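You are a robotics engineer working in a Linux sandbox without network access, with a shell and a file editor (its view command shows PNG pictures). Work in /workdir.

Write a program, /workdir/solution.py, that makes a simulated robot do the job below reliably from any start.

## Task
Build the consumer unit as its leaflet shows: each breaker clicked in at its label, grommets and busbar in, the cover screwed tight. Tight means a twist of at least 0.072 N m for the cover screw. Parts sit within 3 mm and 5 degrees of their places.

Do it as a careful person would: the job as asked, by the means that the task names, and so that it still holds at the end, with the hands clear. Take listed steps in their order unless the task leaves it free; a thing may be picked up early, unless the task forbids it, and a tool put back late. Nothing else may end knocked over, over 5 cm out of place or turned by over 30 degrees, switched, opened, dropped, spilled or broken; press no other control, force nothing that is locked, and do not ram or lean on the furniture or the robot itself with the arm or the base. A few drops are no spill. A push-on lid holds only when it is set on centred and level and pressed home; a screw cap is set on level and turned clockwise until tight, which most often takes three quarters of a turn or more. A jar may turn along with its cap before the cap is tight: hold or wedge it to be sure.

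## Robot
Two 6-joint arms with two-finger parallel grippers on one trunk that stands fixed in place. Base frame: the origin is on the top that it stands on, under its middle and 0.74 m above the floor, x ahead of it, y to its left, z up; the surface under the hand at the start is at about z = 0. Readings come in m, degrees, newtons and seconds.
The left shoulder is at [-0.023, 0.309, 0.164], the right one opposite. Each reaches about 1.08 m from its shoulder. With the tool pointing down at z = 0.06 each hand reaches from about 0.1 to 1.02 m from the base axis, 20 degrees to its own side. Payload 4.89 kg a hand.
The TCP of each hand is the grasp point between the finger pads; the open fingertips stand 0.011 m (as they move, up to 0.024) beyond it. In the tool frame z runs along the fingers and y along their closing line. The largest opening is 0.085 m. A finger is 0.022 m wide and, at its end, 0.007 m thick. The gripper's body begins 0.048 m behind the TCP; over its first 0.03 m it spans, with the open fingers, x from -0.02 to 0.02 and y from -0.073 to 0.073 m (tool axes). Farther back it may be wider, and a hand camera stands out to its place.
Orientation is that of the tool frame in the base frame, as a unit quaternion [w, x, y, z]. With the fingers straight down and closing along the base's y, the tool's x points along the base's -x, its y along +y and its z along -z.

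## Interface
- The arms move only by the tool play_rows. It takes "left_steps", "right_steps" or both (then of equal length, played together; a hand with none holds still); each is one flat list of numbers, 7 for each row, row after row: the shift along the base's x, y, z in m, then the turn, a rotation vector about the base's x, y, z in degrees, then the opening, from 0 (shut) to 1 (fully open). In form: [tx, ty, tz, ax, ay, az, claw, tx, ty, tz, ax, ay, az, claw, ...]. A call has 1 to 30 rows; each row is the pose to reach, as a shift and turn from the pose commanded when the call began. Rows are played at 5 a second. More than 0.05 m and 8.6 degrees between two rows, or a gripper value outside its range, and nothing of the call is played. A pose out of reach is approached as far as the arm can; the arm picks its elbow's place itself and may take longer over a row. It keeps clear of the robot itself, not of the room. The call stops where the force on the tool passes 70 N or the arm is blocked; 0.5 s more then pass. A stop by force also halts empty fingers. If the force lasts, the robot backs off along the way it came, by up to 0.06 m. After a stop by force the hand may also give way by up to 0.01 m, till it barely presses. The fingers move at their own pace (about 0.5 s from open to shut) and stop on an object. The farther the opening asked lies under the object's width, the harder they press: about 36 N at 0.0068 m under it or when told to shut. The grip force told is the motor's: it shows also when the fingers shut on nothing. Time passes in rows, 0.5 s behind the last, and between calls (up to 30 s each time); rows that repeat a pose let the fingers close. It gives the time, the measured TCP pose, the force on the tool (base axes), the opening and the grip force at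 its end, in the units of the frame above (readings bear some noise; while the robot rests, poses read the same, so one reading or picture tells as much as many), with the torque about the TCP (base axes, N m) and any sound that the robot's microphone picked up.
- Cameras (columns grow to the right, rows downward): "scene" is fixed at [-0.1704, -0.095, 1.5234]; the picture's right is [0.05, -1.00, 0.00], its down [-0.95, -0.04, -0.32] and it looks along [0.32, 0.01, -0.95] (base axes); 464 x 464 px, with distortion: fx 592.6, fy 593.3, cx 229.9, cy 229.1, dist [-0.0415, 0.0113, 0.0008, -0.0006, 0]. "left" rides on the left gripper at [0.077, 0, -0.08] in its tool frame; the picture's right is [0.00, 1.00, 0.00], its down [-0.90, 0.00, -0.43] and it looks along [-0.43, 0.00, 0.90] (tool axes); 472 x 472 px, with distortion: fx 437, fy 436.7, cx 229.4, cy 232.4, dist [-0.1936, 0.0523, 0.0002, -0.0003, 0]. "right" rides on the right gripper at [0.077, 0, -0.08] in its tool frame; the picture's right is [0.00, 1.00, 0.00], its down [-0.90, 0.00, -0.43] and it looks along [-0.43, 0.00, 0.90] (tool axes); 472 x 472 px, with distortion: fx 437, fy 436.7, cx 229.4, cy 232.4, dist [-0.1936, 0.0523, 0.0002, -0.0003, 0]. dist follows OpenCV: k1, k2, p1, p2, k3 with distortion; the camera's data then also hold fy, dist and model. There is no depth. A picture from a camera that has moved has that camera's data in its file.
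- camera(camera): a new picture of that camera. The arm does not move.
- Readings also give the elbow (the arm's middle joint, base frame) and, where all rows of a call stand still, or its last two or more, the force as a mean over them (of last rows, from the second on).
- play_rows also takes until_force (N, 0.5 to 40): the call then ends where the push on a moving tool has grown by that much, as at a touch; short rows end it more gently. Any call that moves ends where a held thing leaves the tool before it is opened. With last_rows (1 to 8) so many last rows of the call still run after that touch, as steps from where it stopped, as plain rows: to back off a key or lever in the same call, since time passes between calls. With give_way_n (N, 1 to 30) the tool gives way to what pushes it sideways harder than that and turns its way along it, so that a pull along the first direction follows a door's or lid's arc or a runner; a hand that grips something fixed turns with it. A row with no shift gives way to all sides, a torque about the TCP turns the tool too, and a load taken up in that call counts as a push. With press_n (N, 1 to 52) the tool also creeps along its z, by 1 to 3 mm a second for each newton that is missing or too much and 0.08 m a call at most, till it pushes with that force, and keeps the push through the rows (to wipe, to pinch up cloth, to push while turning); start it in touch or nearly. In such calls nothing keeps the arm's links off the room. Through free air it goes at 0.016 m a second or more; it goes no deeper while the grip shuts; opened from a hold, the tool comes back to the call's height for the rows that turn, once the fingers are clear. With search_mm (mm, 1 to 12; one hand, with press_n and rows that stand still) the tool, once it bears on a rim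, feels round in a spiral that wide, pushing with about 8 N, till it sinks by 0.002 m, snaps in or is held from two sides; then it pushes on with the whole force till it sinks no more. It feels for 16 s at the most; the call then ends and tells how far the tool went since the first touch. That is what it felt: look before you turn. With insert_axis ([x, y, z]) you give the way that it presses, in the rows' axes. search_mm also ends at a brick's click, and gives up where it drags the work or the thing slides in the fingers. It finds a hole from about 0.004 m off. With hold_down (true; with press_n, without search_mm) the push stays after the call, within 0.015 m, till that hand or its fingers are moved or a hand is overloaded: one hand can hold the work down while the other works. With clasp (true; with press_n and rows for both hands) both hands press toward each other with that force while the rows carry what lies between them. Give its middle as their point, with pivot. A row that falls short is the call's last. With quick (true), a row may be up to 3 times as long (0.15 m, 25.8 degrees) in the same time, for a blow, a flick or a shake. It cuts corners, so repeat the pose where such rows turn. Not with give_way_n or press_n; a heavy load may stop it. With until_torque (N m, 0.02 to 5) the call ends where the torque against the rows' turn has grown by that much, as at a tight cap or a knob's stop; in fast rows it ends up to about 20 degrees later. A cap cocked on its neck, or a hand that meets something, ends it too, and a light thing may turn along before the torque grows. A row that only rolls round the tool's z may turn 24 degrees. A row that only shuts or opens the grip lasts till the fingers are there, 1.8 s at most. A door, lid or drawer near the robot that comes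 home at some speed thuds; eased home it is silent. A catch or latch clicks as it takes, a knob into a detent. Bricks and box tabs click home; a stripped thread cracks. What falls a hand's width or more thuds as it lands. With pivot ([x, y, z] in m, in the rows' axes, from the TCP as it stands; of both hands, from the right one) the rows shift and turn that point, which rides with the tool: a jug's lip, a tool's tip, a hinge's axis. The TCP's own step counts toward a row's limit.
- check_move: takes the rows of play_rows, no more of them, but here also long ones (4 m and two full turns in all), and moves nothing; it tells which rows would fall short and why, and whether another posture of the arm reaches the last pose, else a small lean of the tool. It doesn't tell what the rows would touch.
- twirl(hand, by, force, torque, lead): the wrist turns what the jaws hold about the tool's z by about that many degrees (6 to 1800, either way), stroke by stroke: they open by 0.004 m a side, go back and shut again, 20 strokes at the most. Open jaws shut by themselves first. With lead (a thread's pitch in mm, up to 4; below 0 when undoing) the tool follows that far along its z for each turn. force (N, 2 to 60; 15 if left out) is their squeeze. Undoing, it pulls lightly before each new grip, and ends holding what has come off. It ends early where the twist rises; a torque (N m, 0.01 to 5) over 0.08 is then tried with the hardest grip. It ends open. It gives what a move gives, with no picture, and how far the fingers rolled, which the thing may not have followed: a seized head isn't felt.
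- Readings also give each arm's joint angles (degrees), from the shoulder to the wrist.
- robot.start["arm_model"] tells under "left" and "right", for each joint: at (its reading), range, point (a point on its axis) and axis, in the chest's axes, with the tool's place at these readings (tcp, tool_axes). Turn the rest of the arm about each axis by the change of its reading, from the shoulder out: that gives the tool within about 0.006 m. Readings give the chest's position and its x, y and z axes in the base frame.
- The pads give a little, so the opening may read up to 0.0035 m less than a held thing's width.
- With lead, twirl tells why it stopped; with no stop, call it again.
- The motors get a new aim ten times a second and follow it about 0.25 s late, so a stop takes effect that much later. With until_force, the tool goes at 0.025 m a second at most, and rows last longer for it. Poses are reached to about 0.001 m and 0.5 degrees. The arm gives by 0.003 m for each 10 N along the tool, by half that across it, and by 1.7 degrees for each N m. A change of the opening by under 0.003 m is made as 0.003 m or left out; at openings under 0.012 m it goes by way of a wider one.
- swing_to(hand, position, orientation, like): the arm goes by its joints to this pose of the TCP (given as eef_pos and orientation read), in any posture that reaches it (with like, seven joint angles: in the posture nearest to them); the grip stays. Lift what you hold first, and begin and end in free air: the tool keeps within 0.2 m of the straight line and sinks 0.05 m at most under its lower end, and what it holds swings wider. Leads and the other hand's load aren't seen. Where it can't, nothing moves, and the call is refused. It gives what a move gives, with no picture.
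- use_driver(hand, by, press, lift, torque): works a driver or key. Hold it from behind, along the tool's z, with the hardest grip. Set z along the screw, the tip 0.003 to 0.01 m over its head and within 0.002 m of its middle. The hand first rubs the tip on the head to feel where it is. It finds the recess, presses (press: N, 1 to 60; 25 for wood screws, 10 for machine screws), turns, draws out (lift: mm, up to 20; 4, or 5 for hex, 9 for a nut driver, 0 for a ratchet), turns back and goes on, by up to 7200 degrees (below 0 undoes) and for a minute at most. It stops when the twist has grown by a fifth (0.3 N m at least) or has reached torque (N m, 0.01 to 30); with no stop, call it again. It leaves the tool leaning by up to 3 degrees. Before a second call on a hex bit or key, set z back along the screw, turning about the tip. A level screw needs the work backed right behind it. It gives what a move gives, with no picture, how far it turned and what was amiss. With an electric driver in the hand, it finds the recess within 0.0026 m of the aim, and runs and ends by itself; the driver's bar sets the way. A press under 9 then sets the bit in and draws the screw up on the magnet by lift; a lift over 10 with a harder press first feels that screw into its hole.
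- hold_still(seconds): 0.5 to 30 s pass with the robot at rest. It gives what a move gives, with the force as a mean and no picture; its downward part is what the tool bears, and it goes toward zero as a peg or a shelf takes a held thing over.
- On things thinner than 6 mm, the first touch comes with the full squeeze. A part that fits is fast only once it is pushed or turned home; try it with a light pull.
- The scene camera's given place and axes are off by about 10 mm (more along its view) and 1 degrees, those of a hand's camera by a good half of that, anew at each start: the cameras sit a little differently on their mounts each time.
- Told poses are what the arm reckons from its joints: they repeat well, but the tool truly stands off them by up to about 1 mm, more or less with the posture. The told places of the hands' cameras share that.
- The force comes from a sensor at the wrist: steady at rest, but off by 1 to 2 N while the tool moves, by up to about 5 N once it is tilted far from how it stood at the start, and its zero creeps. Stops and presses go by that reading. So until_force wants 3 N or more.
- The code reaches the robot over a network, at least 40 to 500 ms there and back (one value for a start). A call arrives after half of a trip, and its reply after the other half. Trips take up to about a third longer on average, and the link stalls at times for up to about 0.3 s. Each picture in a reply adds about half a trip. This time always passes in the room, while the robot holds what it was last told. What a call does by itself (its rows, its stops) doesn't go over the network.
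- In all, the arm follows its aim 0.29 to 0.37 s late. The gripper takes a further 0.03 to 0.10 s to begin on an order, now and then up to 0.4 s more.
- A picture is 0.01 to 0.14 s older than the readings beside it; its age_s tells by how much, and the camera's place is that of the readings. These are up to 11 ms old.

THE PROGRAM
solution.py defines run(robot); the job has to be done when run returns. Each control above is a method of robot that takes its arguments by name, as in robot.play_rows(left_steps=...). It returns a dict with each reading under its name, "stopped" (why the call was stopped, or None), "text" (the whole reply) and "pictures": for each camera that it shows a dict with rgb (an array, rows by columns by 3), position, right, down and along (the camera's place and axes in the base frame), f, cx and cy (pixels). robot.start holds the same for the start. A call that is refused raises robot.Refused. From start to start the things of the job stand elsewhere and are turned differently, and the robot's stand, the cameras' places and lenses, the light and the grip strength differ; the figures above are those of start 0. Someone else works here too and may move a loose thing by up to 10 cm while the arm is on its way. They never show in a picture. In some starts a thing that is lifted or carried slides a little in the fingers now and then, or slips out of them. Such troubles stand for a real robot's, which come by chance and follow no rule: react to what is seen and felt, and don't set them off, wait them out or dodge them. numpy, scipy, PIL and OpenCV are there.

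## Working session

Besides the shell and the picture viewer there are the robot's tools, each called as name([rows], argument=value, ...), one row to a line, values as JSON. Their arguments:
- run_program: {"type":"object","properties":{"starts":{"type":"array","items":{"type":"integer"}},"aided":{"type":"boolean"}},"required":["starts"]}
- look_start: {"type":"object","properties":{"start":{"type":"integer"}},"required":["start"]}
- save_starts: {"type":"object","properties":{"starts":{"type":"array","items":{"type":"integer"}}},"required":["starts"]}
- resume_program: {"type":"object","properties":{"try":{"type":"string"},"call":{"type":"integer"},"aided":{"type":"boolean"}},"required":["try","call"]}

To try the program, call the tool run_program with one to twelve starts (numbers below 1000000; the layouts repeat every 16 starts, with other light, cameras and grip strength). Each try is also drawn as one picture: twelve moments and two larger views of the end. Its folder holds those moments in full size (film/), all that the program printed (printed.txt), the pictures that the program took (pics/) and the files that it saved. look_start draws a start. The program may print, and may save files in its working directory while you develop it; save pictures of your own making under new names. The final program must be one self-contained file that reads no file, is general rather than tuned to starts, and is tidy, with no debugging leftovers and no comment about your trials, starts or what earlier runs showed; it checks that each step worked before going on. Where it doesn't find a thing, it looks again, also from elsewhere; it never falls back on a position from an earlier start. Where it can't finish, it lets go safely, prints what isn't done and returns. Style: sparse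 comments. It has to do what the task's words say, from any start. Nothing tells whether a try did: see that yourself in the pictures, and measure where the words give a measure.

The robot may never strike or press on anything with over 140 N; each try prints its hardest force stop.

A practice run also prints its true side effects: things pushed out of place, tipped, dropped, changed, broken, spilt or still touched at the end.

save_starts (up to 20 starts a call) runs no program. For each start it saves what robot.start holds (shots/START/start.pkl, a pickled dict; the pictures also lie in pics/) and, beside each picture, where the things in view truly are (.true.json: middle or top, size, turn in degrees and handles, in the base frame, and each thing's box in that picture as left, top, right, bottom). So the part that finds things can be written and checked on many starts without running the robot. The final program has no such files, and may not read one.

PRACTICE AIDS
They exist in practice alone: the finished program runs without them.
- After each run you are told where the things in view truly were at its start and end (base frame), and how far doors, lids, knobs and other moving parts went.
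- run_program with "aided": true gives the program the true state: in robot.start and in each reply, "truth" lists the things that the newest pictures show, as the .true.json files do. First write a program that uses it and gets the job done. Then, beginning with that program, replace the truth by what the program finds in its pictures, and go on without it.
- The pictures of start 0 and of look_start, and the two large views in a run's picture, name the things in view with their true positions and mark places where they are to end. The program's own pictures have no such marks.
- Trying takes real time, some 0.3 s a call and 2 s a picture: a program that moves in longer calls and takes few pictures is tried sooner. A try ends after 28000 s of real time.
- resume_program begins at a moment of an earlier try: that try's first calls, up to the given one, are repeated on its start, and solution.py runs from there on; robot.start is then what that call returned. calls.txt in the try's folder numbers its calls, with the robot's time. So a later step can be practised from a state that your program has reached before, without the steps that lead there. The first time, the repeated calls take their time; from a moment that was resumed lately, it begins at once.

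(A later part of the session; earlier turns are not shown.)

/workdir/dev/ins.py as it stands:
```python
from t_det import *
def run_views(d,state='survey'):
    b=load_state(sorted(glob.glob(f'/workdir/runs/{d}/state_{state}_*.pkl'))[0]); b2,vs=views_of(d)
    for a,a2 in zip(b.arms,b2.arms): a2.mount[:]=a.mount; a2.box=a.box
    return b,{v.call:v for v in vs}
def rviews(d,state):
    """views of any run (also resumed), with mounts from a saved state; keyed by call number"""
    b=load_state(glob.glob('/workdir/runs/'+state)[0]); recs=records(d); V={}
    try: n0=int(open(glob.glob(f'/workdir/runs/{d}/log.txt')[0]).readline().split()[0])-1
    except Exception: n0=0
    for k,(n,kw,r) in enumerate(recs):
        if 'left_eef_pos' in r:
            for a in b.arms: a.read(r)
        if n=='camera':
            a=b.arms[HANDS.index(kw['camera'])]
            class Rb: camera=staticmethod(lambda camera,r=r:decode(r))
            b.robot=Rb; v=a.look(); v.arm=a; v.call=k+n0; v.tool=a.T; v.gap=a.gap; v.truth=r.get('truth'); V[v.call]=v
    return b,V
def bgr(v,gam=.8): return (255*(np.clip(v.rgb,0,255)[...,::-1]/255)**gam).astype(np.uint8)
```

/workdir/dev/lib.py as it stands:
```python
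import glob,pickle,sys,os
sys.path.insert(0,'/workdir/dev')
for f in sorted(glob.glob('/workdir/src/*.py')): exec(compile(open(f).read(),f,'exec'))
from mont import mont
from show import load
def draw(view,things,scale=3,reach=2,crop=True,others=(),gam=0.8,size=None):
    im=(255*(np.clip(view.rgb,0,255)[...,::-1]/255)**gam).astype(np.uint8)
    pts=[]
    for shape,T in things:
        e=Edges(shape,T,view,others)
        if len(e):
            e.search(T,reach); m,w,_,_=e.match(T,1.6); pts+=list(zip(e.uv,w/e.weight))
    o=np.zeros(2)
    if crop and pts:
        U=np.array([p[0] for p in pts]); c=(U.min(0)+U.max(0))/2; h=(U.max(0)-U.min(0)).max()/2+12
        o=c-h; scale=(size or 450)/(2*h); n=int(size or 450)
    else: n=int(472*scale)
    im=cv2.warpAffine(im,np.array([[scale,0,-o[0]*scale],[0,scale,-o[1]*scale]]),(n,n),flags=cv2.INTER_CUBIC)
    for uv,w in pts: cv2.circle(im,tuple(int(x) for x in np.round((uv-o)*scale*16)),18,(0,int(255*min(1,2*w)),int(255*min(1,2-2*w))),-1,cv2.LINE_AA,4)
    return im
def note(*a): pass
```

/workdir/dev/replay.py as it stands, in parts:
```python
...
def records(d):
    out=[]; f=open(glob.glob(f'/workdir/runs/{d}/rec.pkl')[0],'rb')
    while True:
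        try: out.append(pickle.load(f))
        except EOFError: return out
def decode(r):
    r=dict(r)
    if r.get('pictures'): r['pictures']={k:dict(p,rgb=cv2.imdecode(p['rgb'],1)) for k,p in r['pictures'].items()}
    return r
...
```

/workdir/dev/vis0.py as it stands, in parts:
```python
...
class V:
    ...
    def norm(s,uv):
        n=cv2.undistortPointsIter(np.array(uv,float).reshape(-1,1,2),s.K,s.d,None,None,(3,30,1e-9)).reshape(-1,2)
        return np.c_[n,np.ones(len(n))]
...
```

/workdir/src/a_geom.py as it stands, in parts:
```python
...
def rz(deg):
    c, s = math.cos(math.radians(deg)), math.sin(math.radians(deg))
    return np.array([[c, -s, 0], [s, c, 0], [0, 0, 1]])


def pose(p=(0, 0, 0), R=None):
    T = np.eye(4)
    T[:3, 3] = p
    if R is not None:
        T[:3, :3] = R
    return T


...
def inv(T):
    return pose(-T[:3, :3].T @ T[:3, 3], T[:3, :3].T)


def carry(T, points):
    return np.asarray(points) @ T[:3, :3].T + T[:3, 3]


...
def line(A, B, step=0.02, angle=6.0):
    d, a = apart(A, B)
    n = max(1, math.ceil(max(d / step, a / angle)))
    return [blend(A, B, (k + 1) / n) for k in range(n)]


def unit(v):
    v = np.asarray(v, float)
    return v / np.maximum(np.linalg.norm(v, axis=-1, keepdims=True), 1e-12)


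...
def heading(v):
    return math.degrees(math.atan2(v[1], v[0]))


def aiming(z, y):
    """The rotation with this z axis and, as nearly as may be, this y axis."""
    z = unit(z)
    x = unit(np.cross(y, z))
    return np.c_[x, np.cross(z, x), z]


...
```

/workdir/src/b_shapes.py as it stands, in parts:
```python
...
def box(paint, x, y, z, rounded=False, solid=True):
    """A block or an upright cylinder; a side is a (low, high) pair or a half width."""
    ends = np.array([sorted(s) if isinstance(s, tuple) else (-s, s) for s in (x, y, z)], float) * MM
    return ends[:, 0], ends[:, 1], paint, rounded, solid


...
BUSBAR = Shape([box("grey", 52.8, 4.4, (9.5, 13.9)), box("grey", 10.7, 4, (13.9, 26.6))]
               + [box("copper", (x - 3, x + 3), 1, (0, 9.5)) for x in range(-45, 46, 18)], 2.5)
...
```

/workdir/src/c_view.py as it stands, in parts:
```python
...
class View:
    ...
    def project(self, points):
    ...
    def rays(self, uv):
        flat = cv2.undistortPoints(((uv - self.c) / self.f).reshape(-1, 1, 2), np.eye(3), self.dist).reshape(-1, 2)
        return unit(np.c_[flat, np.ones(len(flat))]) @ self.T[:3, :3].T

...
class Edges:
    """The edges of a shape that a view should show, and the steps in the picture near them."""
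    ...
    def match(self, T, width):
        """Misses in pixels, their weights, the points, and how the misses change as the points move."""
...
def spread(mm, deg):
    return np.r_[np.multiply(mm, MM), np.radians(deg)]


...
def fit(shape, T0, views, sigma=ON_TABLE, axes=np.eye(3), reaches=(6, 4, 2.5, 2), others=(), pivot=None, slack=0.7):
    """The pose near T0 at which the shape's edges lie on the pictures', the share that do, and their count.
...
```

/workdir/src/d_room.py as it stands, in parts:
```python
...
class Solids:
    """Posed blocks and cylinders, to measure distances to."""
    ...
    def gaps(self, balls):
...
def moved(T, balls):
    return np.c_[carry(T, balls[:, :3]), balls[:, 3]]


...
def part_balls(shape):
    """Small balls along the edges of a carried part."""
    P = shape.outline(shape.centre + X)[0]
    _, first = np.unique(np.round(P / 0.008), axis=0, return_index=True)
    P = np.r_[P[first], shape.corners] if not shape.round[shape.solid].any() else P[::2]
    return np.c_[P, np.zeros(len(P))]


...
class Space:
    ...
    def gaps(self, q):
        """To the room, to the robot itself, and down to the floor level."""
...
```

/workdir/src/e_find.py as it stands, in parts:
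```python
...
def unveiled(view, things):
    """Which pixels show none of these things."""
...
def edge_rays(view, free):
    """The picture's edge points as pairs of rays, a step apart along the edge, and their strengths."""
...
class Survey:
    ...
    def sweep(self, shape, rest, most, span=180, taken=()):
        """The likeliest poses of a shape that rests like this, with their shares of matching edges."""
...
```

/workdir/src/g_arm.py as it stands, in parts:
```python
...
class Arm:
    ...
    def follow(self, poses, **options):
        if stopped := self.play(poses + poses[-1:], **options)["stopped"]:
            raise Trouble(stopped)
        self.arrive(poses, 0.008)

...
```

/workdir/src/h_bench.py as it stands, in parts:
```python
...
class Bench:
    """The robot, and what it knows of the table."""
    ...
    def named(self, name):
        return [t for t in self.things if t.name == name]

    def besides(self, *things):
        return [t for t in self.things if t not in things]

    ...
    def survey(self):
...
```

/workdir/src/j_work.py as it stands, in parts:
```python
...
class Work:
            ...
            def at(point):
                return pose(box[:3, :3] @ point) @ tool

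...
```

```bash
cd /workdir/dev && export OMP_NUM_THREADS=1 OPENBLAS_NUM_THREADS=1 && cat replay.py && cat > t_32.py <<'E'
from ins import *
np.set_printoptions(suppress=True,precision=3,linewidth=170)
d=sys.argv[1]
recs=records(d)
class R:
    start=decode(recs[0][2]); k=0
    class Refused(Exception): pass
    def __getattr__(s,n):
        def f(**kw):
            s.k+=1; assert recs[s.k][0]==n,(s.k,n,recs[s.k][0]); return decode(recs[s.k][2])
        return f
import ins, lib
b=Bench(R())
old=Bench.take_stock
def ts(self,survey,k):
    old(self,survey,k); print(k,[p.name for p in self.lost],[(t.name,t.middle) for t in self.things if t.name in('rack','foreign','holder','busbar','grommet')])
    tr={(t['name'],tuple(t['centre'])):t for n,kw,r in recs for t in r.get('truth') or [] if 'centre' in t}
    t=[t for t in tr.values() if 'busbar' in t['name']][0]; print(t)
    for a in (0,180):
        T=pose(np.array(t['centre'])*[1,1,0],rz(97+a))
        T,s,c=fit(BUSBAR,T,survey.views,reaches=(5,3,2,2),others=self.things); print(s,c,T[:3,3])
    for sc,T in survey.sweep(BUSBAR,pose(),4,taken=self.things): print(sc,T[:3,3],heading(T[:3,0]))
    if k==2:
        T=fit(BUSBAR,pose(np.array(t['centre'])*[1,1,0],rz(97)),survey.views,others=self.things)[0]
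        ims=[draw(v,[(BUSBAR,T)],others=self.things,size=300) for v in survey.views if len(Edges(BUSBAR,T,v,self.things))>20]
        ims=ims[:15]
        while len(ims)%5: ims.append(0*ims[0])
        cv2.imwrite('/workdir/v/a.png',np.vstack([np.hstack(ims[i:i+5]) for i in range(0,len(ims),5)]))
Bench.take_stock=ts
try: b.survey()
except Trouble as e: print(e)
E
python3 t_32.py 029_start32
```

```text
from lib import *
import time
exec(open('/workdir/dev/rec.py').read())
def records(d):
    out=[]; f=open(glob.glob(f'/workdir/runs/{d}/rec.pkl')[0],'rb')
    while True:
        try: out.append(pickle.load(f))
        except EOFError: return out
def decode(r):
    r=dict(r)
    if r.get('pictures'): r['pictures']={k:dict(p,rgb=cv2.imdecode(p['rgb'],1)) for k,p in r['pictures'].items()}
    return r
class End(BaseException): pass
class Replay:
    class Refused(Exception): pass
    def __init__(s,d,n0=0): s.rec=records(d); s.start=decode(s.rec[0][2]); s.n=s.n0=n0; s.clock=0; s.truth=None
    def __getattr__(s,name):
        if name.startswith('__'): raise AttributeError(name)
        def call(**kw):
            s.n+=1
            if s.n-s.n0>=len(s.rec): raise End('record ended')
            n,k,r=s.rec[s.n-s.n0]
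            if n!=name: raise End(f'call {s.n}: {name} but recorded {n}')
            if 'refused' in r: raise s.Refused(r['refused'])
            s.truth=r.get('truth') or s.truth
            return decode(r)
        return call
def views_of(d,mounts=None):
    """all hand pictures of a run, with hides"""
    R=Replay(d); b=Bench(R); out=[]
    for k,(n,kw,r) in enumerate(R.rec):
        if n=='camera':
            a=b.arms[HANDS.index(kw['camera'])]; R.n=k-1; v=a.look(); v.arm=a; v.call=k; v.tool=a.T; v.gap=a.gap; out.append(v)
        elif 'left_eef_pos' in r:
            for a in b.arms: a.read(r)
    return b,out
0 ['busbar'] [('rack', array([0.21 , 0.08 , 0.009])), ('holder', array([0.215, 0.326, 0.008])), ('foreign', array([ 0.616, -0.549,  0.043])), ('foreign', array([0.327, 0.537, 0.043])), ('grommet', array([0.083, 0.135, 0.015])), ('grommet', array([0.248, 0.209, 0.015])), ('grommet', array([0.175, 0.103, 0.015]))]
{'name': 'comb busbar', 'centre': [0.121, 0.03, 0.014], 'size': [0.106, 0.009, 0.027], 'yaw': 97.0, 'tilt': 0, 'foot_top_z': [0.0, 0.027]}
0.46062322701928493 594.6 [ 0.121  0.03  -0.001]
0.46008080318589406 594.6 [ 0.121  0.03  -0.001]
0.26442857142857146 [0.122 0.029 0.   ] 98.57142639160156
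0.22042857142857142 [0.12  0.039 0.   ] 98.57142639160156
0.20614285714285713 [0.13  0.037 0.   ] -81.42857360839844
0.19899999999999998 [0.132 0.021 0.   ] -81.42857360839844
1 ['busbar'] [('rack', array([0.21 , 0.08 , 0.009])), ('holder', array([0.215, 0.326, 0.008])), ('foreign', array([ 0.616, -0.549,  0.043])), ('foreign', array([0.327, 0.537, 0.043])), ('grommet', array([0.083, 0.135, 0.015])), ('grommet', array([0.248, 0.209, 0.015])), ('grommet', array([0.175, 0.103, 0.015]))]
{'name': 'comb busbar', 'centre': [0.121, 0.03, 0.014], 'size': [0.106, 0.009, 0.027], 'yaw': 97.0, 'tilt': 0, 'foot_top_z': [0.0, 0.027]}
0.4770099746708192 902.2 [ 0.121  0.03  -0.001]
0.4770271269298186 902.2 [ 0.121  0.03  -0.001]
0.2817142857142857 [0.122 0.029 0.   ] 98.57142639160156
0.23642857142857143 [0.12  0.039 0.   ] 98.57142639160156
0.20614285714285713 [0.13  0.037 0.   ] -81.42857360839844
0.20242857142857143 [0.124 0.017 0.   ] 98.57142639160156
2 ['busbar'] [('rack', array([0.21 , 0.08 , 0.009])), ('holder', array([0.215, 0.326, 0.008])), ('foreign', array([ 0.616, -0.549,  0.043])), ('foreign', array([0.327, 0.537, 0.043])), ('grommet', array([0.083, 0.135, 0.015])), ('grommet', array([0.248, 0.209, 0.015])), ('grommet', array([0.175, 0.103, 0.015]))]
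{'name': 'comb busbar', 'centre': [0.121, 0.03, 0.014], 'size': [0.106, 0.009, 0.027], 'yaw': 97.0, 'tilt': 0, 'foot_top_z': [0.0, 0.027]}
0.4951761785660857 1264.8 [ 0.121  0.031 -0.   ]
0.49460484659017 1264.8000000000002 [ 0.121  0.031 -0.   ]
0.28414285714285714 [0.122 0.029 0.   ] 94.28571319580078
0.24200000000000002 [0.12  0.039 0.   ] 98.57142639160156
0.20857142857142857 [0.122 0.017 0.   ] -85.71428680419922
0.20314285714285715 [0.13  0.037 0.   ] -81.42857360839844
can't find the busbar
```

View /workdir/v/a.png

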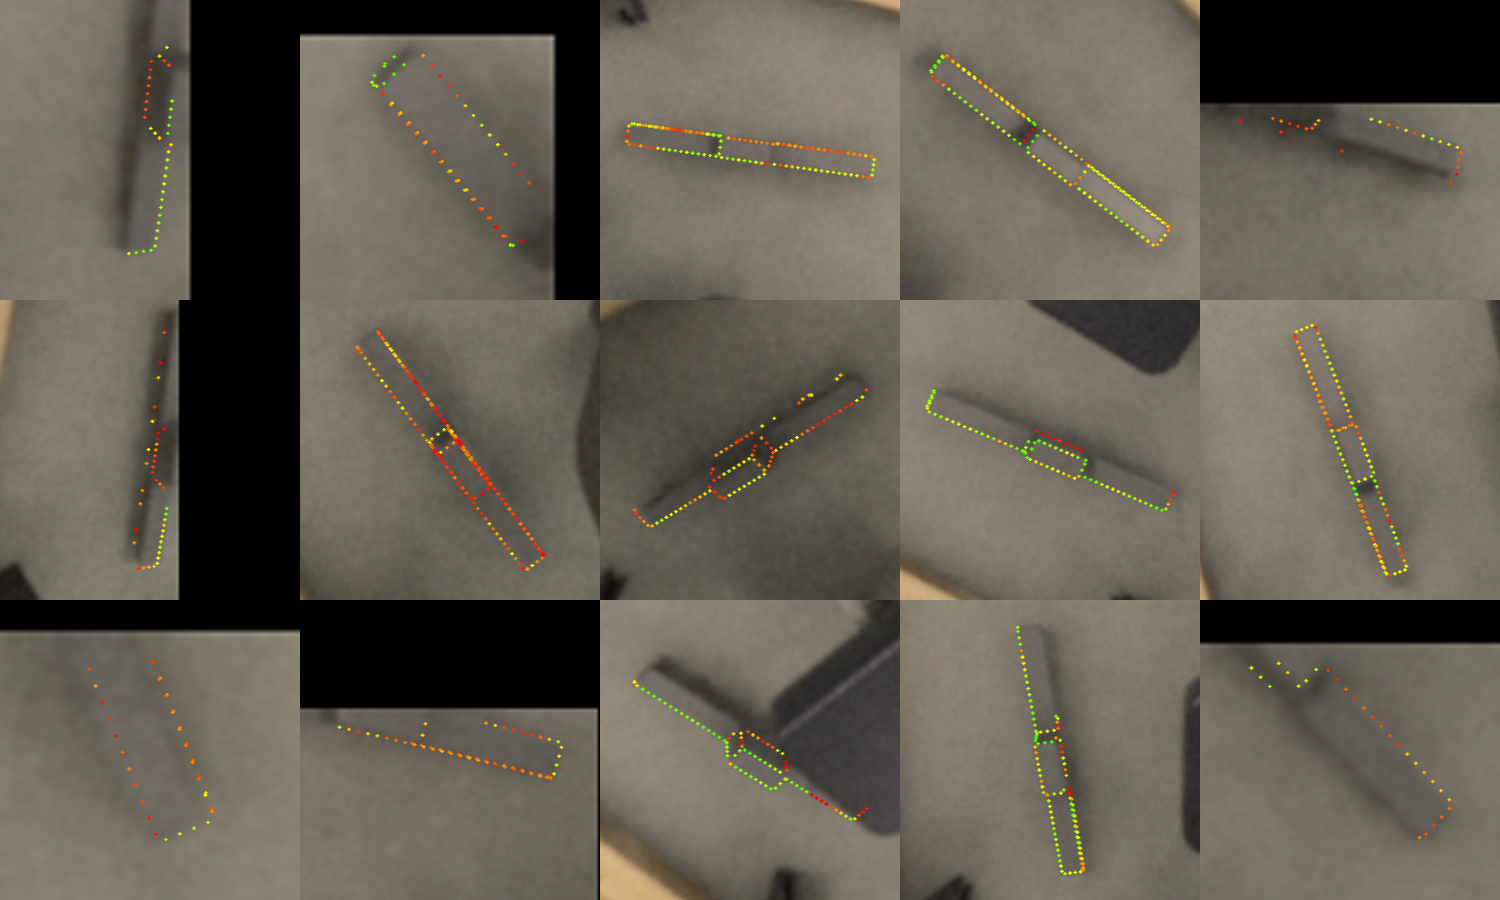

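```bash
cd /workdir/runs && cat 02[2-9]*/notes.txt | grep " locate " | grep -v hidden | python3 -c "
import sys,re,collections,numpy as np
D=collections.defaultdict(list)
for l in sys.stdin:
    m=re.match(r'\d+ locate ([a-z ]+) ([\d.e-]+) ',l); n=m[1]; n='B1' if n.split()[0] in('oven','hob','socket','fan','lighting') else 'B2' if n[0] in 'me' else n
    D[n].append(float(m[2]))
for n,v in D.items(): print(n,len(v),np.sort(v)[:14],np.median(v))
"; cat 02[2-9]*/notes.txt | grep -E " (in hand|seated|box) " | python3 -c "
import sys,re,collections,numpy as np
D=collections.defaultdict(list)
for l in sys.stdin:
    m=re.match(r'\d+ ([a-z ]+) ([\d.e-]+) ',l); D[m[1]].append(float(m[2]))
for n,v in D.items(): print(n,len(v),np.sort(v)[:24],np.median(v))
"; for d in 028* 029*; do echo $d $(grep -A14 "== 12 busbar" $d/notes.txt | grep -E "locate bus|in hand|seated" | awk '{print $2=="locate"?$4:$2=="in"?"h"$4:"s"$3}'); done
```

```text
grommet 188 [0.52 0.53 0.53 0.54 0.56 0.57 0.57 0.58 0.58 0.58 0.59 0.59 0.59 0.59] 0.71
B2 291 [0.   0.13 0.14 0.15 0.16 0.18 0.32 0.44 0.45 0.45 0.46 0.46 0.47 0.47] 0.67
B1 249 [0.33 0.37 0.43 0.45 0.48 0.49 0.49 0.5  0.5  0.51 0.52 0.56 0.57 0.58] 0.69
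blanking piece 44 [0.69 0.75 0.76 0.78 0.78 0.79 0.79 0.79 0.79 0.8  0.8  0.8  0.8  0.8 ] 0.82
busbar 48 [0.52 0.53 0.54 0.56 0.57 0.58 0.59 0.59 0.59 0.6  0.6  0.6  0.6  0.6 ] 0.655
cover 43 [0.65 0.65 0.68 0.68 0.68 0.69 0.69 0.7  0.7  0.7  0.71 0.71 0.71 0.72] 0.75
screw 186 [0.   0.16 0.44 0.65 0.66 0.68 0.68 0.69 0.7  0.7  0.71 0.71 0.72 0.72] 0.82
driver 32 [0.49 0.5  0.51 0.52 0.53 0.53 0.55 0.56 0.56 0.56 0.56 0.57 0.57 0.57] 0.58
in hand 472 [0.3  0.35 0.45 0.47 0.47 0.48 0.49 0.49 0.51 0.51 0.52 0.52 0.53 0.54
 0.54 0.55 0.55 0.55 0.55 0.55 0.55 0.55 0.55 0.55] 0.67
box 722 [0.   0.   0.   0.   0.   0.   0.   0.   0.   0.   0.   0.   0.   0.
 0.   0.   0.   0.   0.   0.   0.   0.   0.33 0.47] 0.73
seated 304 [0.52 0.54 0.55 0.55 0.56 0.57 0.57 0.57 0.57 0.57 0.57 0.57 0.58 0.58
 0.58 0.58 0.58 0.58 0.58 0.58 0.58 0.58 0.58 0.59] 0.68
028_start11 0.76 0.72 h0.78 s0.79
028_start13 0.77 0.64 h0.67 s0.76
028_start14 0.59 0.63 h0.64 s0.75
028_start15 0.69 0.6 h0.68 s0.71
028_start2 0.52 0.56 h0.62 s0.81
028_start3 0.61 0.71 h0.69 s0.83
028_start5 0.7 0.64 h0.56 s0.74
028_start6 0.66 0.61 h0.71 s0.77
029_start32
029_start33 0.67 0.6 h0.59 s0.52 s0.62
029_start36 0.71 0.54 h0.57 s0.71
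029_start39
029_start40 0.76 0.64 h0.61 0.77 0.65
029_start41
029_start42 0.61 0.6 h0.45 s0.66
029_start44 0.6 0.7 h0.7 s0.8
```

```bash
cd /workdir && cat > src/e_heap.py <<'E'


# ---------------------------------------------------------------- seeing a part that lies anyhow

CUBE_TURNS = Rotation.create_group("O").as_matrix()
LOOSE = spread((6, 6, 6), (6, 6, 6))


class EdgePlanes:
    """The planes through a camera and the edges in its picture."""

    def __init__(self, view):
        self.view, self.eye = view, view.T[:3, 3]
        self.rays, beside, self.strength = edge_rays(view, unveiled(view, view.hides))
        self.normals = unit(np.cross(self.rays, beside))
        u, v = np.round(view.project(self.eye + self.rays)).astype(int).T
        index = np.full(view.size, -1)
        index[u, v] = np.arange(len(u))
        far, nearest = ndimage.distance_transform_edt(index < 0, return_indices=True)
        self.nearest = np.where(far < 2.5, index[tuple(nearest)], -1)

    def meet(self, points):
        """How well each point lies on an edge, and that edge's plane."""
        k = self.nearest[tuple(np.clip(np.round(self.view.project(points)), 0, self.view.size - 1).astype(int).T)].T
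        miss = ((points - self.eye) * self.normals[k]).sum(-1)
        return (k >= 0) * np.sqrt(self.strength[k]) * np.exp(-(miss / 0.001) ** 2), self.normals[k]


def edge_cloud(views, middle, reach, known):
    """Points on edges that several pictures agree on and no known thing has, and the edges' directions."""
    planes, heights, found = [EdgePlanes(view) for view in views], np.arange(0, 0.15, 0.0012), []
    for own in planes:
        steps = own.rays / np.minimum(own.rays[:, 2:], -0.1)
        near = np.linalg.norm((own.eye + steps * (0.05 - own.eye[2]) - middle)[:, :2], axis=1) < reach
        for chunk in np.array_split(np.flatnonzero(near)[::2], 8):
            points = own.eye + steps[chunk, None] * (heights - own.eye[2])[:, None]
            a = own.rays[chunk, None]
            b = np.cross(own.normals[chunk, None], a)
            met = [(w, (n * a).sum(-1) + 1j * (n * b).sum(-1)) for w, n in (p.meet(points) for p in planes if p is not own)]
            across = np.exp(0.5j * np.angle(sum(w * n * n for w, n in met)))
            support = sum(w * np.exp(-((n / across).imag / 0.1) ** 2) * np.minimum(np.abs(n) / 0.2, 1) for w, n in met)
            best = np.arange(len(chunk)), support.argmax(1)
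            along = across[best].real[:, None] * b[:, 0] - across[best].imag[:, None] * a[:, 0]
            found.append(np.c_[points[best], along, support[best]])
    cloud = np.concatenate(found)
    cloud = cloud[cloud[:, 6] > 2.0]
    cloud = cloud[np.argsort(-cloud[:, 6])]
    cloud = cloud[np.unique(np.round(cloud[:, :3] / 0.002), axis=0, return_index=True)[1]]
    cloud = cloud[np.minimum(cloud[:, 2], Solids(known).gaps(cloud[:, :4] * [1, 1, 1, 0])) > 0.003]
    return cloud[:, :3], cloud[:, 3:6]


def square_frames(along, most=5):
    """Rotations whose axes many of the directions follow."""
    frames, fresh = [], np.ones(len(along))
    cos = np.abs(along @ along.T)
    parallel = np.exp((cos - 1) / 0.004)
    for _ in range(most if len(along) else 0):
        first = (parallel @ fresh).argmax()
        second = (parallel @ (0.3 + fresh) * (cos[first] < 0.12)).argmax()
        if cos[first, second] < 0.12:
            frames.append(aiming(along[first], along[second]))
            fresh *= 1 - 0.9 * (cos[second] > 0.985)
        fresh *= cos[first] < 0.985
    return frames


def fallen_poses(shape, points, along):
    """Poses at which many of the points lie on the shape's edges, the best first."""
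    found = []
    for frame, cube in itertools.product(square_frames(along), CUBE_TURNS):
        R = frame @ cube
        votes = np.concatenate([((points @ R)[np.abs(along @ R[:, k]) > 0.98, None]
                                 - shape.points[np.abs(shape.tangents[:, k]) > 0.999]).reshape(-1, 3) for k in range(3)])
        cells = np.round((votes - votes.min(0)) / 0.003).astype(int)
        size = cells.max(0) + 1
        tally = ndimage.gaussian_filter(np.bincount(np.ravel_multi_index(cells.T, size), minlength=size.prod())
                                        .reshape(size).astype(np.float32), 0.6, mode="constant", truncate=2)
        for _ in range(2):
            peak = np.array(np.unravel_index(tally.argmax(), size))
            found.append((tally.max(), pose(R @ (votes.min(0) + 0.003 * peak), R)))
            tally[tuple(slice(max(k - 2, 0), k + 3) for k in peak)] = 0
    return sorted(found, key=lambda f: -f[0])
E
cd dev && cat > t_f1.py <<'E'
from ins import *
np.set_printoptions(suppress=True,precision=3,linewidth=170)
d,state,c0,c1,name=sys.argv[1:6]
b,V=rviews(d,f'{d}/state_{state}*'); views=[v for c,v in V.items() if int(c0)<=c<=int(c1)]
part=b.named(name.replace('_',' '))[0]; known=b.besides(part)
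t=time.time(); P,A=edge_cloud(views,b.box.middle,0.2,known); print(len(views),len(P),time.time()-t)
F=fallen_poses(part.kind.plain,P,A); print(time.time()-t,len(F))
print([ (x['centre'],x['yaw'],x['tilt']) for v in views for x in v.truth if x['name']==part.name][:1])
res=[]
for vt,T in F[:16]:
    T2,s,c=fit(part.shape,T,views,LOOSE,reaches=(8,6,4,3,2,2),others=known); res.append((s,T2))
    print('%.1f'%vt,carry(T,part.shape.centre),T[2,:3],'%.2f %d'%(s,c),carry(T2,part.shape.centre),T2[2,:3],Solids(known).gaps(moved(T2,part_balls(part.shape))).min())
print(time.time()-t)
T=max(res,key=lambda r:r[0])[1]
Q=carry(inv(b.box.T),P); im=np.full((900,1000,3),255,np.uint8)
for q in Q:
    col=cv2.applyColorMap(np.uint8([[min(255,q[2]*2500)]]),cv2.COLORMAP_JET)[0,0].tolist()
    cv2.circle(im,(int(500+q[0]*3000),int(300-q[1]*3000)),2,col,-1); cv2.circle(im,(int(500+q[0]*3000),int(890-q[2]*3000)),2,col,-1)
ims=[draw(v,[(part.shape,T)],others=known,size=300) for v in views[:6]]; ims=[cv2.resize(i,(300,300)) for i in ims]
while len(ims)<6: ims.append(0*ims[0])
cv2.imwrite('/workdir/v/a.png',np.hstack([im,np.vstack(ims[:3]),np.vstack(ims[3:])]))
E
export OMP_NUM_THREADS=1 OPENBLAS_NUM_THREADS=1; python3 t_f1.py 029_start39 03 146 157 main_switch; python3 t_f1.py 029_start41 04 165 176 earth_leakage_breaker
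```

```text
bash:  7575 Killed                     python3 t_f1.py 029_start39 03 146 157 main_switch
bash:  7576 Killed                     python3 t_f1.py 029_start41 04 165 176 earth_leakage_breaker
```

View /workdir/v/a.png

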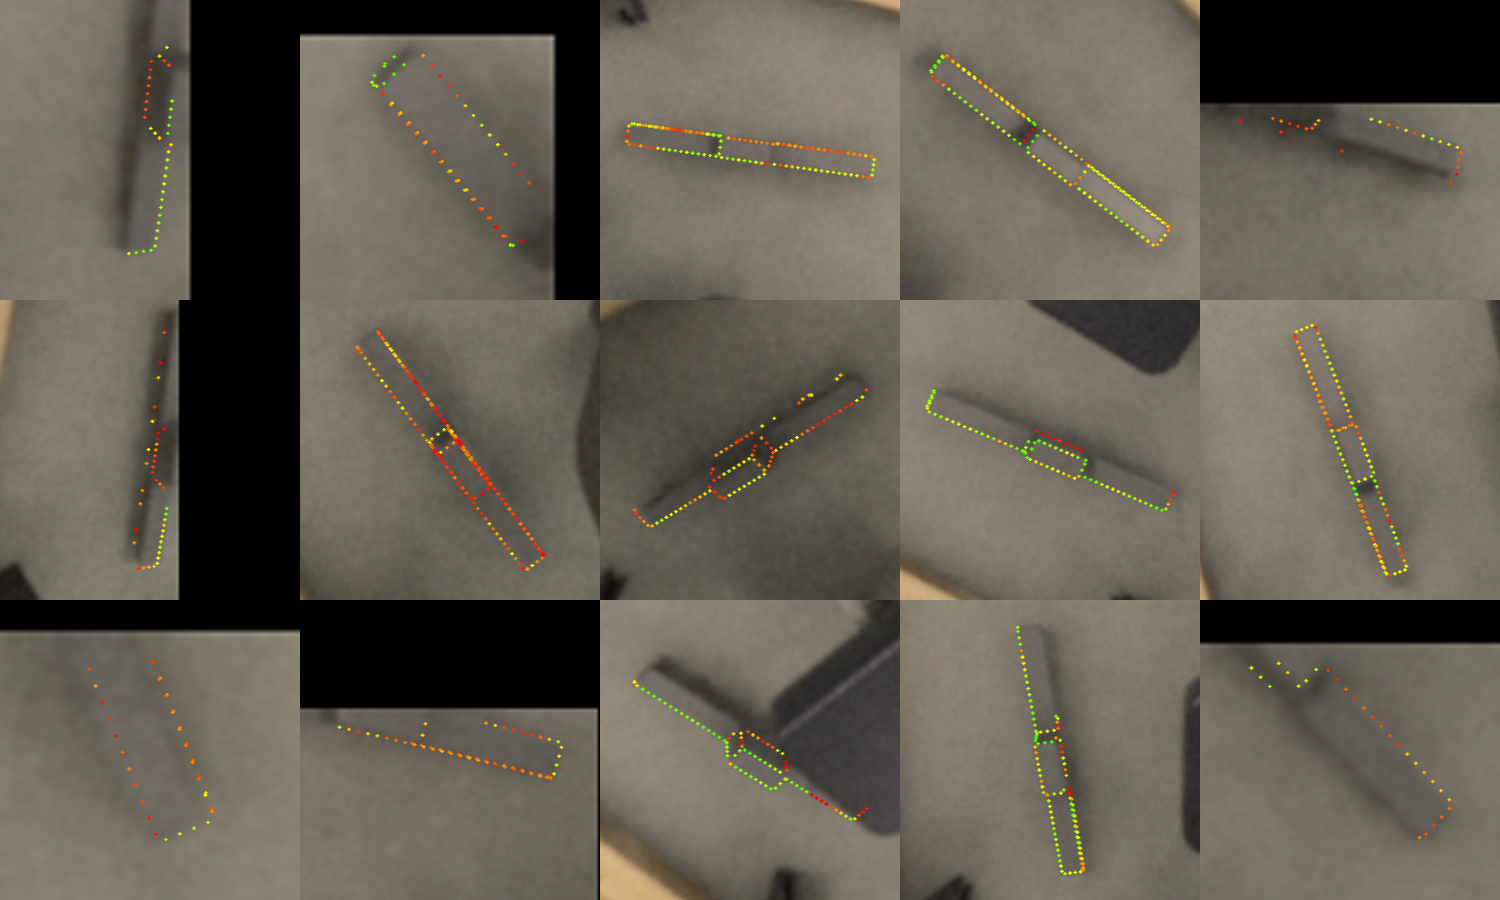

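```bash
cd /workdir/dev && free -m | head -2; cat > t_f0.py <<'E'
from ins import *
import resource
resource.setrlimit(resource.RLIMIT_AS,(2500<<20,2500<<20))
np.set_printoptions(suppress=True,precision=3,linewidth=170)
d,state,c0,c1,name=sys.argv[1:6]
b,V=rviews(d,f'{d}/state_{state}*'); views=[v for c,v in V.items() if int(c0)<=c<=int(c1)]
part=b.named(name.replace('_',' '))[0]; known=b.besides(part)
t=time.time(); P,A=edge_cloud(views,b.box.middle,0.2,known); print(len(views),len(P),time.time()-t)
Q=carry(inv(b.box.T),P); im=np.full((900,1000,3),255,np.uint8)
for q in Q:
    col=cv2.applyColorMap(np.uint8([[min(255,q[2]*2500)]]),cv2.COLORMAP_JET)[0,0].tolist()
    cv2.circle(im,(int(500+q[0]*3000),int(300-q[1]*3000)),2,col,-1); cv2.circle(im,(int(500+q[0]*3000),int(890-q[2]*3000)),2,col,-1)
cv2.imwrite('/workdir/v/a.png',im)
E
export OMP_NUM_THREADS=1 OPENBLAS_NUM_THREADS=1; python3 t_f0.py 029_start41 04 165 176 earth_leakage_breaker 2>&1 | tail -5
```

```text
               total        used        free      shared  buff/cache   available
Mem:            3984         252        3820          13          73        3732
6 13771 8.126569986343384
```

View /workdir/v/a.png

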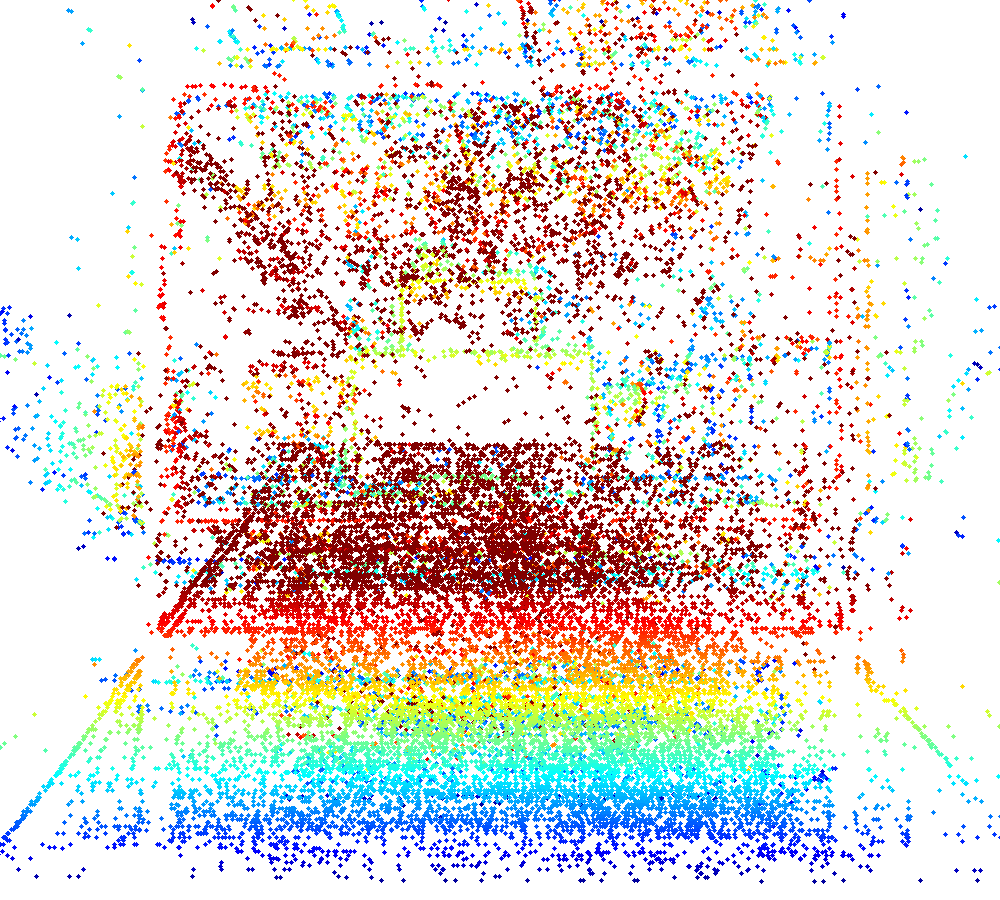

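```bash
cd /workdir/dev && export OMP_NUM_THREADS=1 OPENBLAS_NUM_THREADS=1; python3 - <<'E'
from ins import *
print(cv2.__version__)
d='029_start41'; b,V=rviews(d,f'{d}/state_04*'); ims=[]
for c in (166,168,170,172,174,176):
    v=V[c]; g=np.uint8(np.clip(255*(v.rgb.mean(2)/255)**0.7,0,255))
    L=cv2.createLineSegmentDetector(cv2.LSD_REFINE_STD,1.0,0.6,0.5).detect(g)[0].reshape(-1,2,2)
    L=L[np.linalg.norm(L[:,0]-L[:,1],axis=1)>10]; print(len(L),v.grain)
    im=cv2.resize(bgr(v),None,fx=1.15,fy=1.15)
    for a,e in L*1.15*16: cv2.line(im,tuple(map(int,a)),tuple(map(int,e)),(0,0,255),1,cv2.LINE_AA,4)
    ims.append(im)
cv2.imwrite('/workdir/v/a.png',np.vstack([np.hstack(ims[:3]),np.hstack(ims[3:])]))
E
```

```text
4.12.0
482 1.4711112022399901
405 1.3683380722999572
537 1.2967851400375365
527 1.3375616312026977
502 1.4198161602020263
457 1.3917371869087218
```

View /workdir/v/a.png

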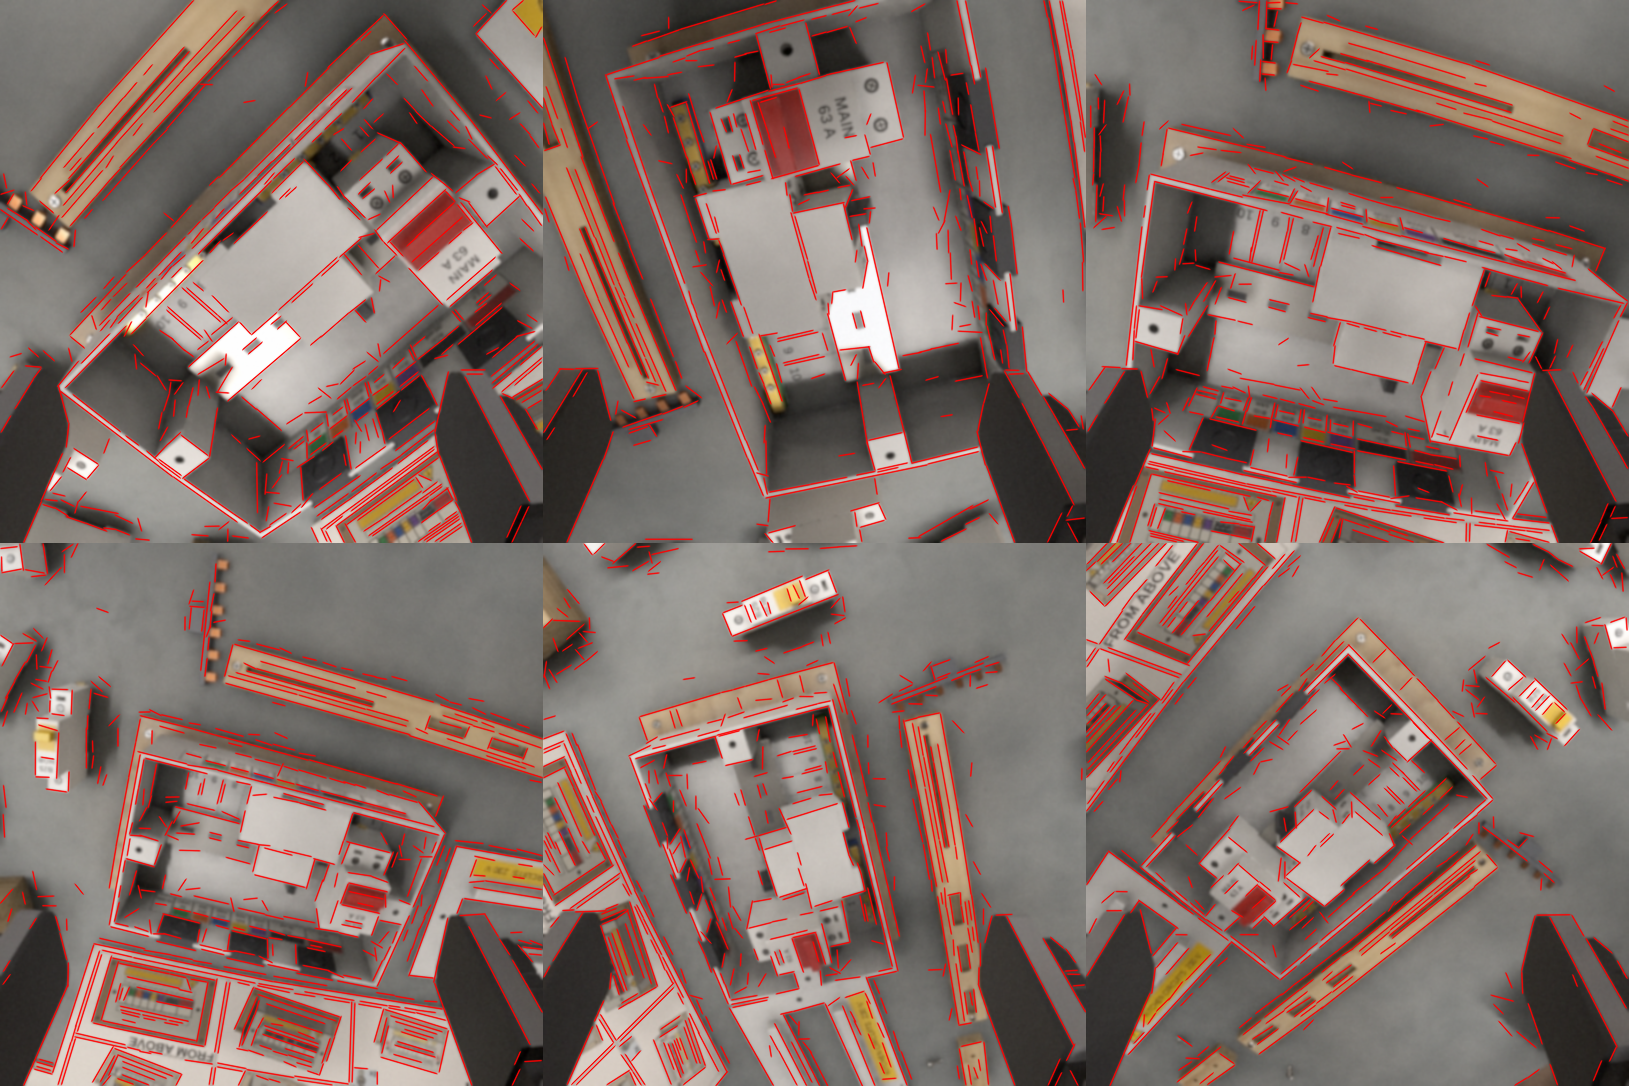

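```bash
cd /workdir && cat > src/e_heap.py <<'E'


# ---------------------------------------------------------------- seeing a part that lies anyhow

CUBE_TURNS = Rotation.create_group("O").as_matrix()
LOOSE = spread((6, 6, 6), (6, 6, 6))


class Lines:
    """The straight edges in a picture that aren't those of known things, as the rays to their two ends."""

    def __init__(self, view, known):
        grey = np.uint8(255 * np.clip(view.rgb.mean(2) / 255, 0, 1) ** 0.7)
        ends = cv2.createLineSegmentDetector(cv2.LSD_REFINE_STD, 1.0, 0.6, 0.5).detect(grey)[0].reshape(-1, 2, 2)
        ends = ends[np.linalg.norm(ends[:, 0] - ends[:, 1], axis=1) > 11]
        taken = np.uint8(~unveiled(view, view.hides))
        for thing in known:
            edges = Edges(thing.shape, thing.T, view, [t for t in known if t is not thing])
            for point, along in zip(edges.P, edges.along * thing.shape.step / 2) if thing.shape.step < 0.1 else ():
                cv2.polylines(taken, [np.int32(8 * view.project(carry(thing.T, [point - along, point + along])))], False, 1, 3, shift=3)
        u, v = np.clip(np.round(np.linspace(ends[:, 0], ends[:, 1], 9)), 0, view.size - 1).astype(int).T
        self.eye, self.rays = view.T[:3, 3], view.rays(ends[taken[v, u].mean(1) < 0.7].astype(float)).reshape(-1, 2, 3)
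        self.normals = unit(np.cross(self.rays[:, 0], self.rays[:, 1]))
        self.ways = self.rays[:, 1] - self.rays[:, 0]

    def overlap(self, spans, k):
        """The share of each span (two points) that runs beside line k."""
        t = ((unit(spans - self.eye) - self.rays[k, :1]) * self.ways[k, None]).sum(-1) / (self.ways[k, None] ** 2).sum(-1)
        return np.ptp(np.clip(t, 0, 1), axis=1) / (np.ptp(t, axis=1) + 1e-9)

    def support(self, spans):
        """How well the picture bears out each span."""
        miss = np.abs((spans - self.eye) @ self.normals.T).max(1)
        i, k = np.nonzero(miss < 0.003)
        best = np.zeros(len(spans))
        np.maximum.at(best, i, np.exp(-(miss[i, k] / 0.002) ** 2) * np.minimum(1.5 * self.overlap(spans[i], k), 1))
        return best


def loose_edges(views, middle, reach, known):
    """Points along the edges that several pictures agree on and no known thing has, and their directions."""
    lines, solids, found = [Lines(view, known) for view in views], Solids(known), [np.zeros((0, 6))]
    for own in lines:
        others = [other for other in lines if other is not own]
        for rays, normal in zip(own.rays, own.normals):
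            spans = []
            for other in others:
                k = np.flatnonzero((np.abs(other.normals @ normal) < 0.975) & (np.abs(other.normals @ rays.T) > 0.02).all(1))
                meets = own.eye + ((other.normals[k] @ (other.eye - own.eye))[:, None] / (other.normals[k] @ rays.T))[..., None] * rays
                near = (np.linalg.norm((meets - middle)[..., :2], axis=2) < reach) & (np.abs(meets[..., 2] - 0.075) < 0.08)
                spans.append(meets[near.all(1) & (other.overlap(meets, k) > 0.4)])
            spans = np.concatenate(spans)
            support = sum(other.support(spans) for other in others)
            if support.max(initial=0) > 2.1:
                a, b = spans[support.argmax()]
                points = np.linspace(a, b, 2 + int(np.linalg.norm(b - a) / 0.003))
                free = np.minimum(points[:, 2], solids.gaps(np.c_[points, np.zeros(len(points))])) > 0.003
                found.append(np.c_[points, np.tile(unit(b - a), (len(points), 1))][free])
    return np.hsplit(np.concatenate(found), 2)


def square_frames(along, most=5):
    """Rotations whose axes many of the directions follow."""
    along, counts = np.unique(along, axis=0, return_counts=True)
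    frames, fresh, cos = [], np.ones(len(along)), np.abs(along @ along.T)
    parallel = np.exp((cos - 1) / 0.003) * counts
    for _ in range(most if len(along) else 0):
        first = (parallel @ fresh).argmax()
        second = (parallel @ (0.3 + fresh) * (cos[first] < 0.12)).argmax()
        if cos[first, second] < 0.12:
            frames.append(aiming(along[first], along[second]))
            fresh *= 1 - 0.9 * (cos[second] > 0.99)
        fresh *= cos[first] < 0.99
    return frames


def fallen_poses(shape, points, along):
    """Poses at which many of the points lie on the shape's edges, the best first."""
    found = []
    for frame, cube in itertools.product(square_frames(along), CUBE_TURNS):
        R = frame @ cube
        votes = np.concatenate([((points @ R)[np.abs(along @ R[:, k]) > 0.985, None]
                                 - shape.points[np.abs(shape.tangents[:, k]) > 0.999]).reshape(-1, 3) for k in range(3)])
        cells = np.round((votes - votes.min(0)) / 0.003).astype(int)
        size = cells.max(0) + 1
        tally = ndimage.gaussian_filter(np.bincount(np.ravel_multi_index(cells.T, size), minlength=size.prod())
                                        .reshape(size).astype(np.float32), 0.6, mode="constant", truncate=2)
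        for _ in range(2):
            peak = np.array(np.unravel_index(tally.argmax(), size))
            found.append((tally.max(), pose(R @ (votes.min(0) + 0.003 * peak), R)))
            tally[tuple(slice(max(k - 2, 0), k + 3) for k in peak)] = 0
    return sorted(found, key=lambda f: -f[0])
E
cd dev; sed -i 's/edge_cloud/loose_edges/; s/^np.set_print/import resource; resource.setrlimit(resource.RLIMIT_AS,(2500<<20,2500<<20))\nnp.set_print/' t_f1.py
export OMP_NUM_THREADS=1 OPENBLAS_NUM_THREADS=1; python3 t_f1.py 029_start39 03 146 157 main_switch; python3 t_f1.py 029_start41 04 165 176 earth_leakage_breaker
```

```text
Traceback (most recent call last):
  File "/workdir/dev/t_f1.py", line 7, in <module>
    t=time.time(); P,A=loose_edges(views,b.box.middle,0.2,known); print(len(views),len(P),time.time()-t)
                       ~~~~~~~~~~~^^^^^^^^^^^^^^^^^^^^^^^^^^^^^^
  File "/workdir/src/e_heap.py", line 42, in loose_edges
    lines, solids, found = [Lines(view, known) for view in views], Solids(known), [np.zeros((0, 6))]
                            ~~~~~^^^^^^^^^^^^^
  File "/workdir/src/e_heap.py", line 20, in __init__
    cv2.polylines(taken, [np.int32(8 * view.project(carry(thing.T, [point - along, point + along])))], False, 1, 3, shift=3)
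    ~~~~~~~~~~~~~^^^^^^^^^^^^^^^^^^^^^^^^^^^^^^^^^^^^^^^^^^^^^^^^^^^^^^^^^^^^^^^^^^^^^^^^^^^^^^^^^^^^^^^^^^^^^^^^^^^^^^^^^^^
cv2.error: OpenCV(4.12.0) :-1: error: (-5:Bad argument) in function 'polylines'
> Overload resolution failed:
>  - Layout of the output array img is incompatible with cv::Mat
>  - Expected Ptr<cv::UMat> for argument 'img'

Traceback (most recent call last):
  File "/workdir/dev/t_f1.py", line 7, in <module>
    t=time.time(); P,A=loose_edges(views,b.box.middle,0.2,known); print(len(views),len(P),time.time()-t)
                       ~~~~~~~~~~~^^^^^^^^^^^^^^^^^^^^^^^^^^^^^^
  File "/workdir/src/e_heap.py", line 42, in loose_edges
    lines, solids, found = [Lines(view, known) for view in views], Solids(known), [np.zeros((0, 6))]
                            ~~~~~^^^^^^^^^^^^^
  File "/workdir/src/e_heap.py", line 20, in __init__
    cv2.polylines(taken, [np.int32(8 * view.project(carry(thing.T, [point - along, point + along])))], False, 1, 3, shift=3)
    ~~~~~~~~~~~~~^^^^^^^^^^^^^^^^^^^^^^^^^^^^^^^^^^^^^^^^^^^^^^^^^^^^^^^^^^^^^^^^^^^^^^^^^^^^^^^^^^^^^^^^^^^^^^^^^^^^^^^^^^^
cv2.error: OpenCV(4.12.0) :-1: error: (-5:Bad argument) in function 'polylines'
> Overload resolution failed:
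>  - Layout of the output array img is incompatible with cv::Mat
>  - Expected Ptr<cv::UMat> for argument 'img'
```

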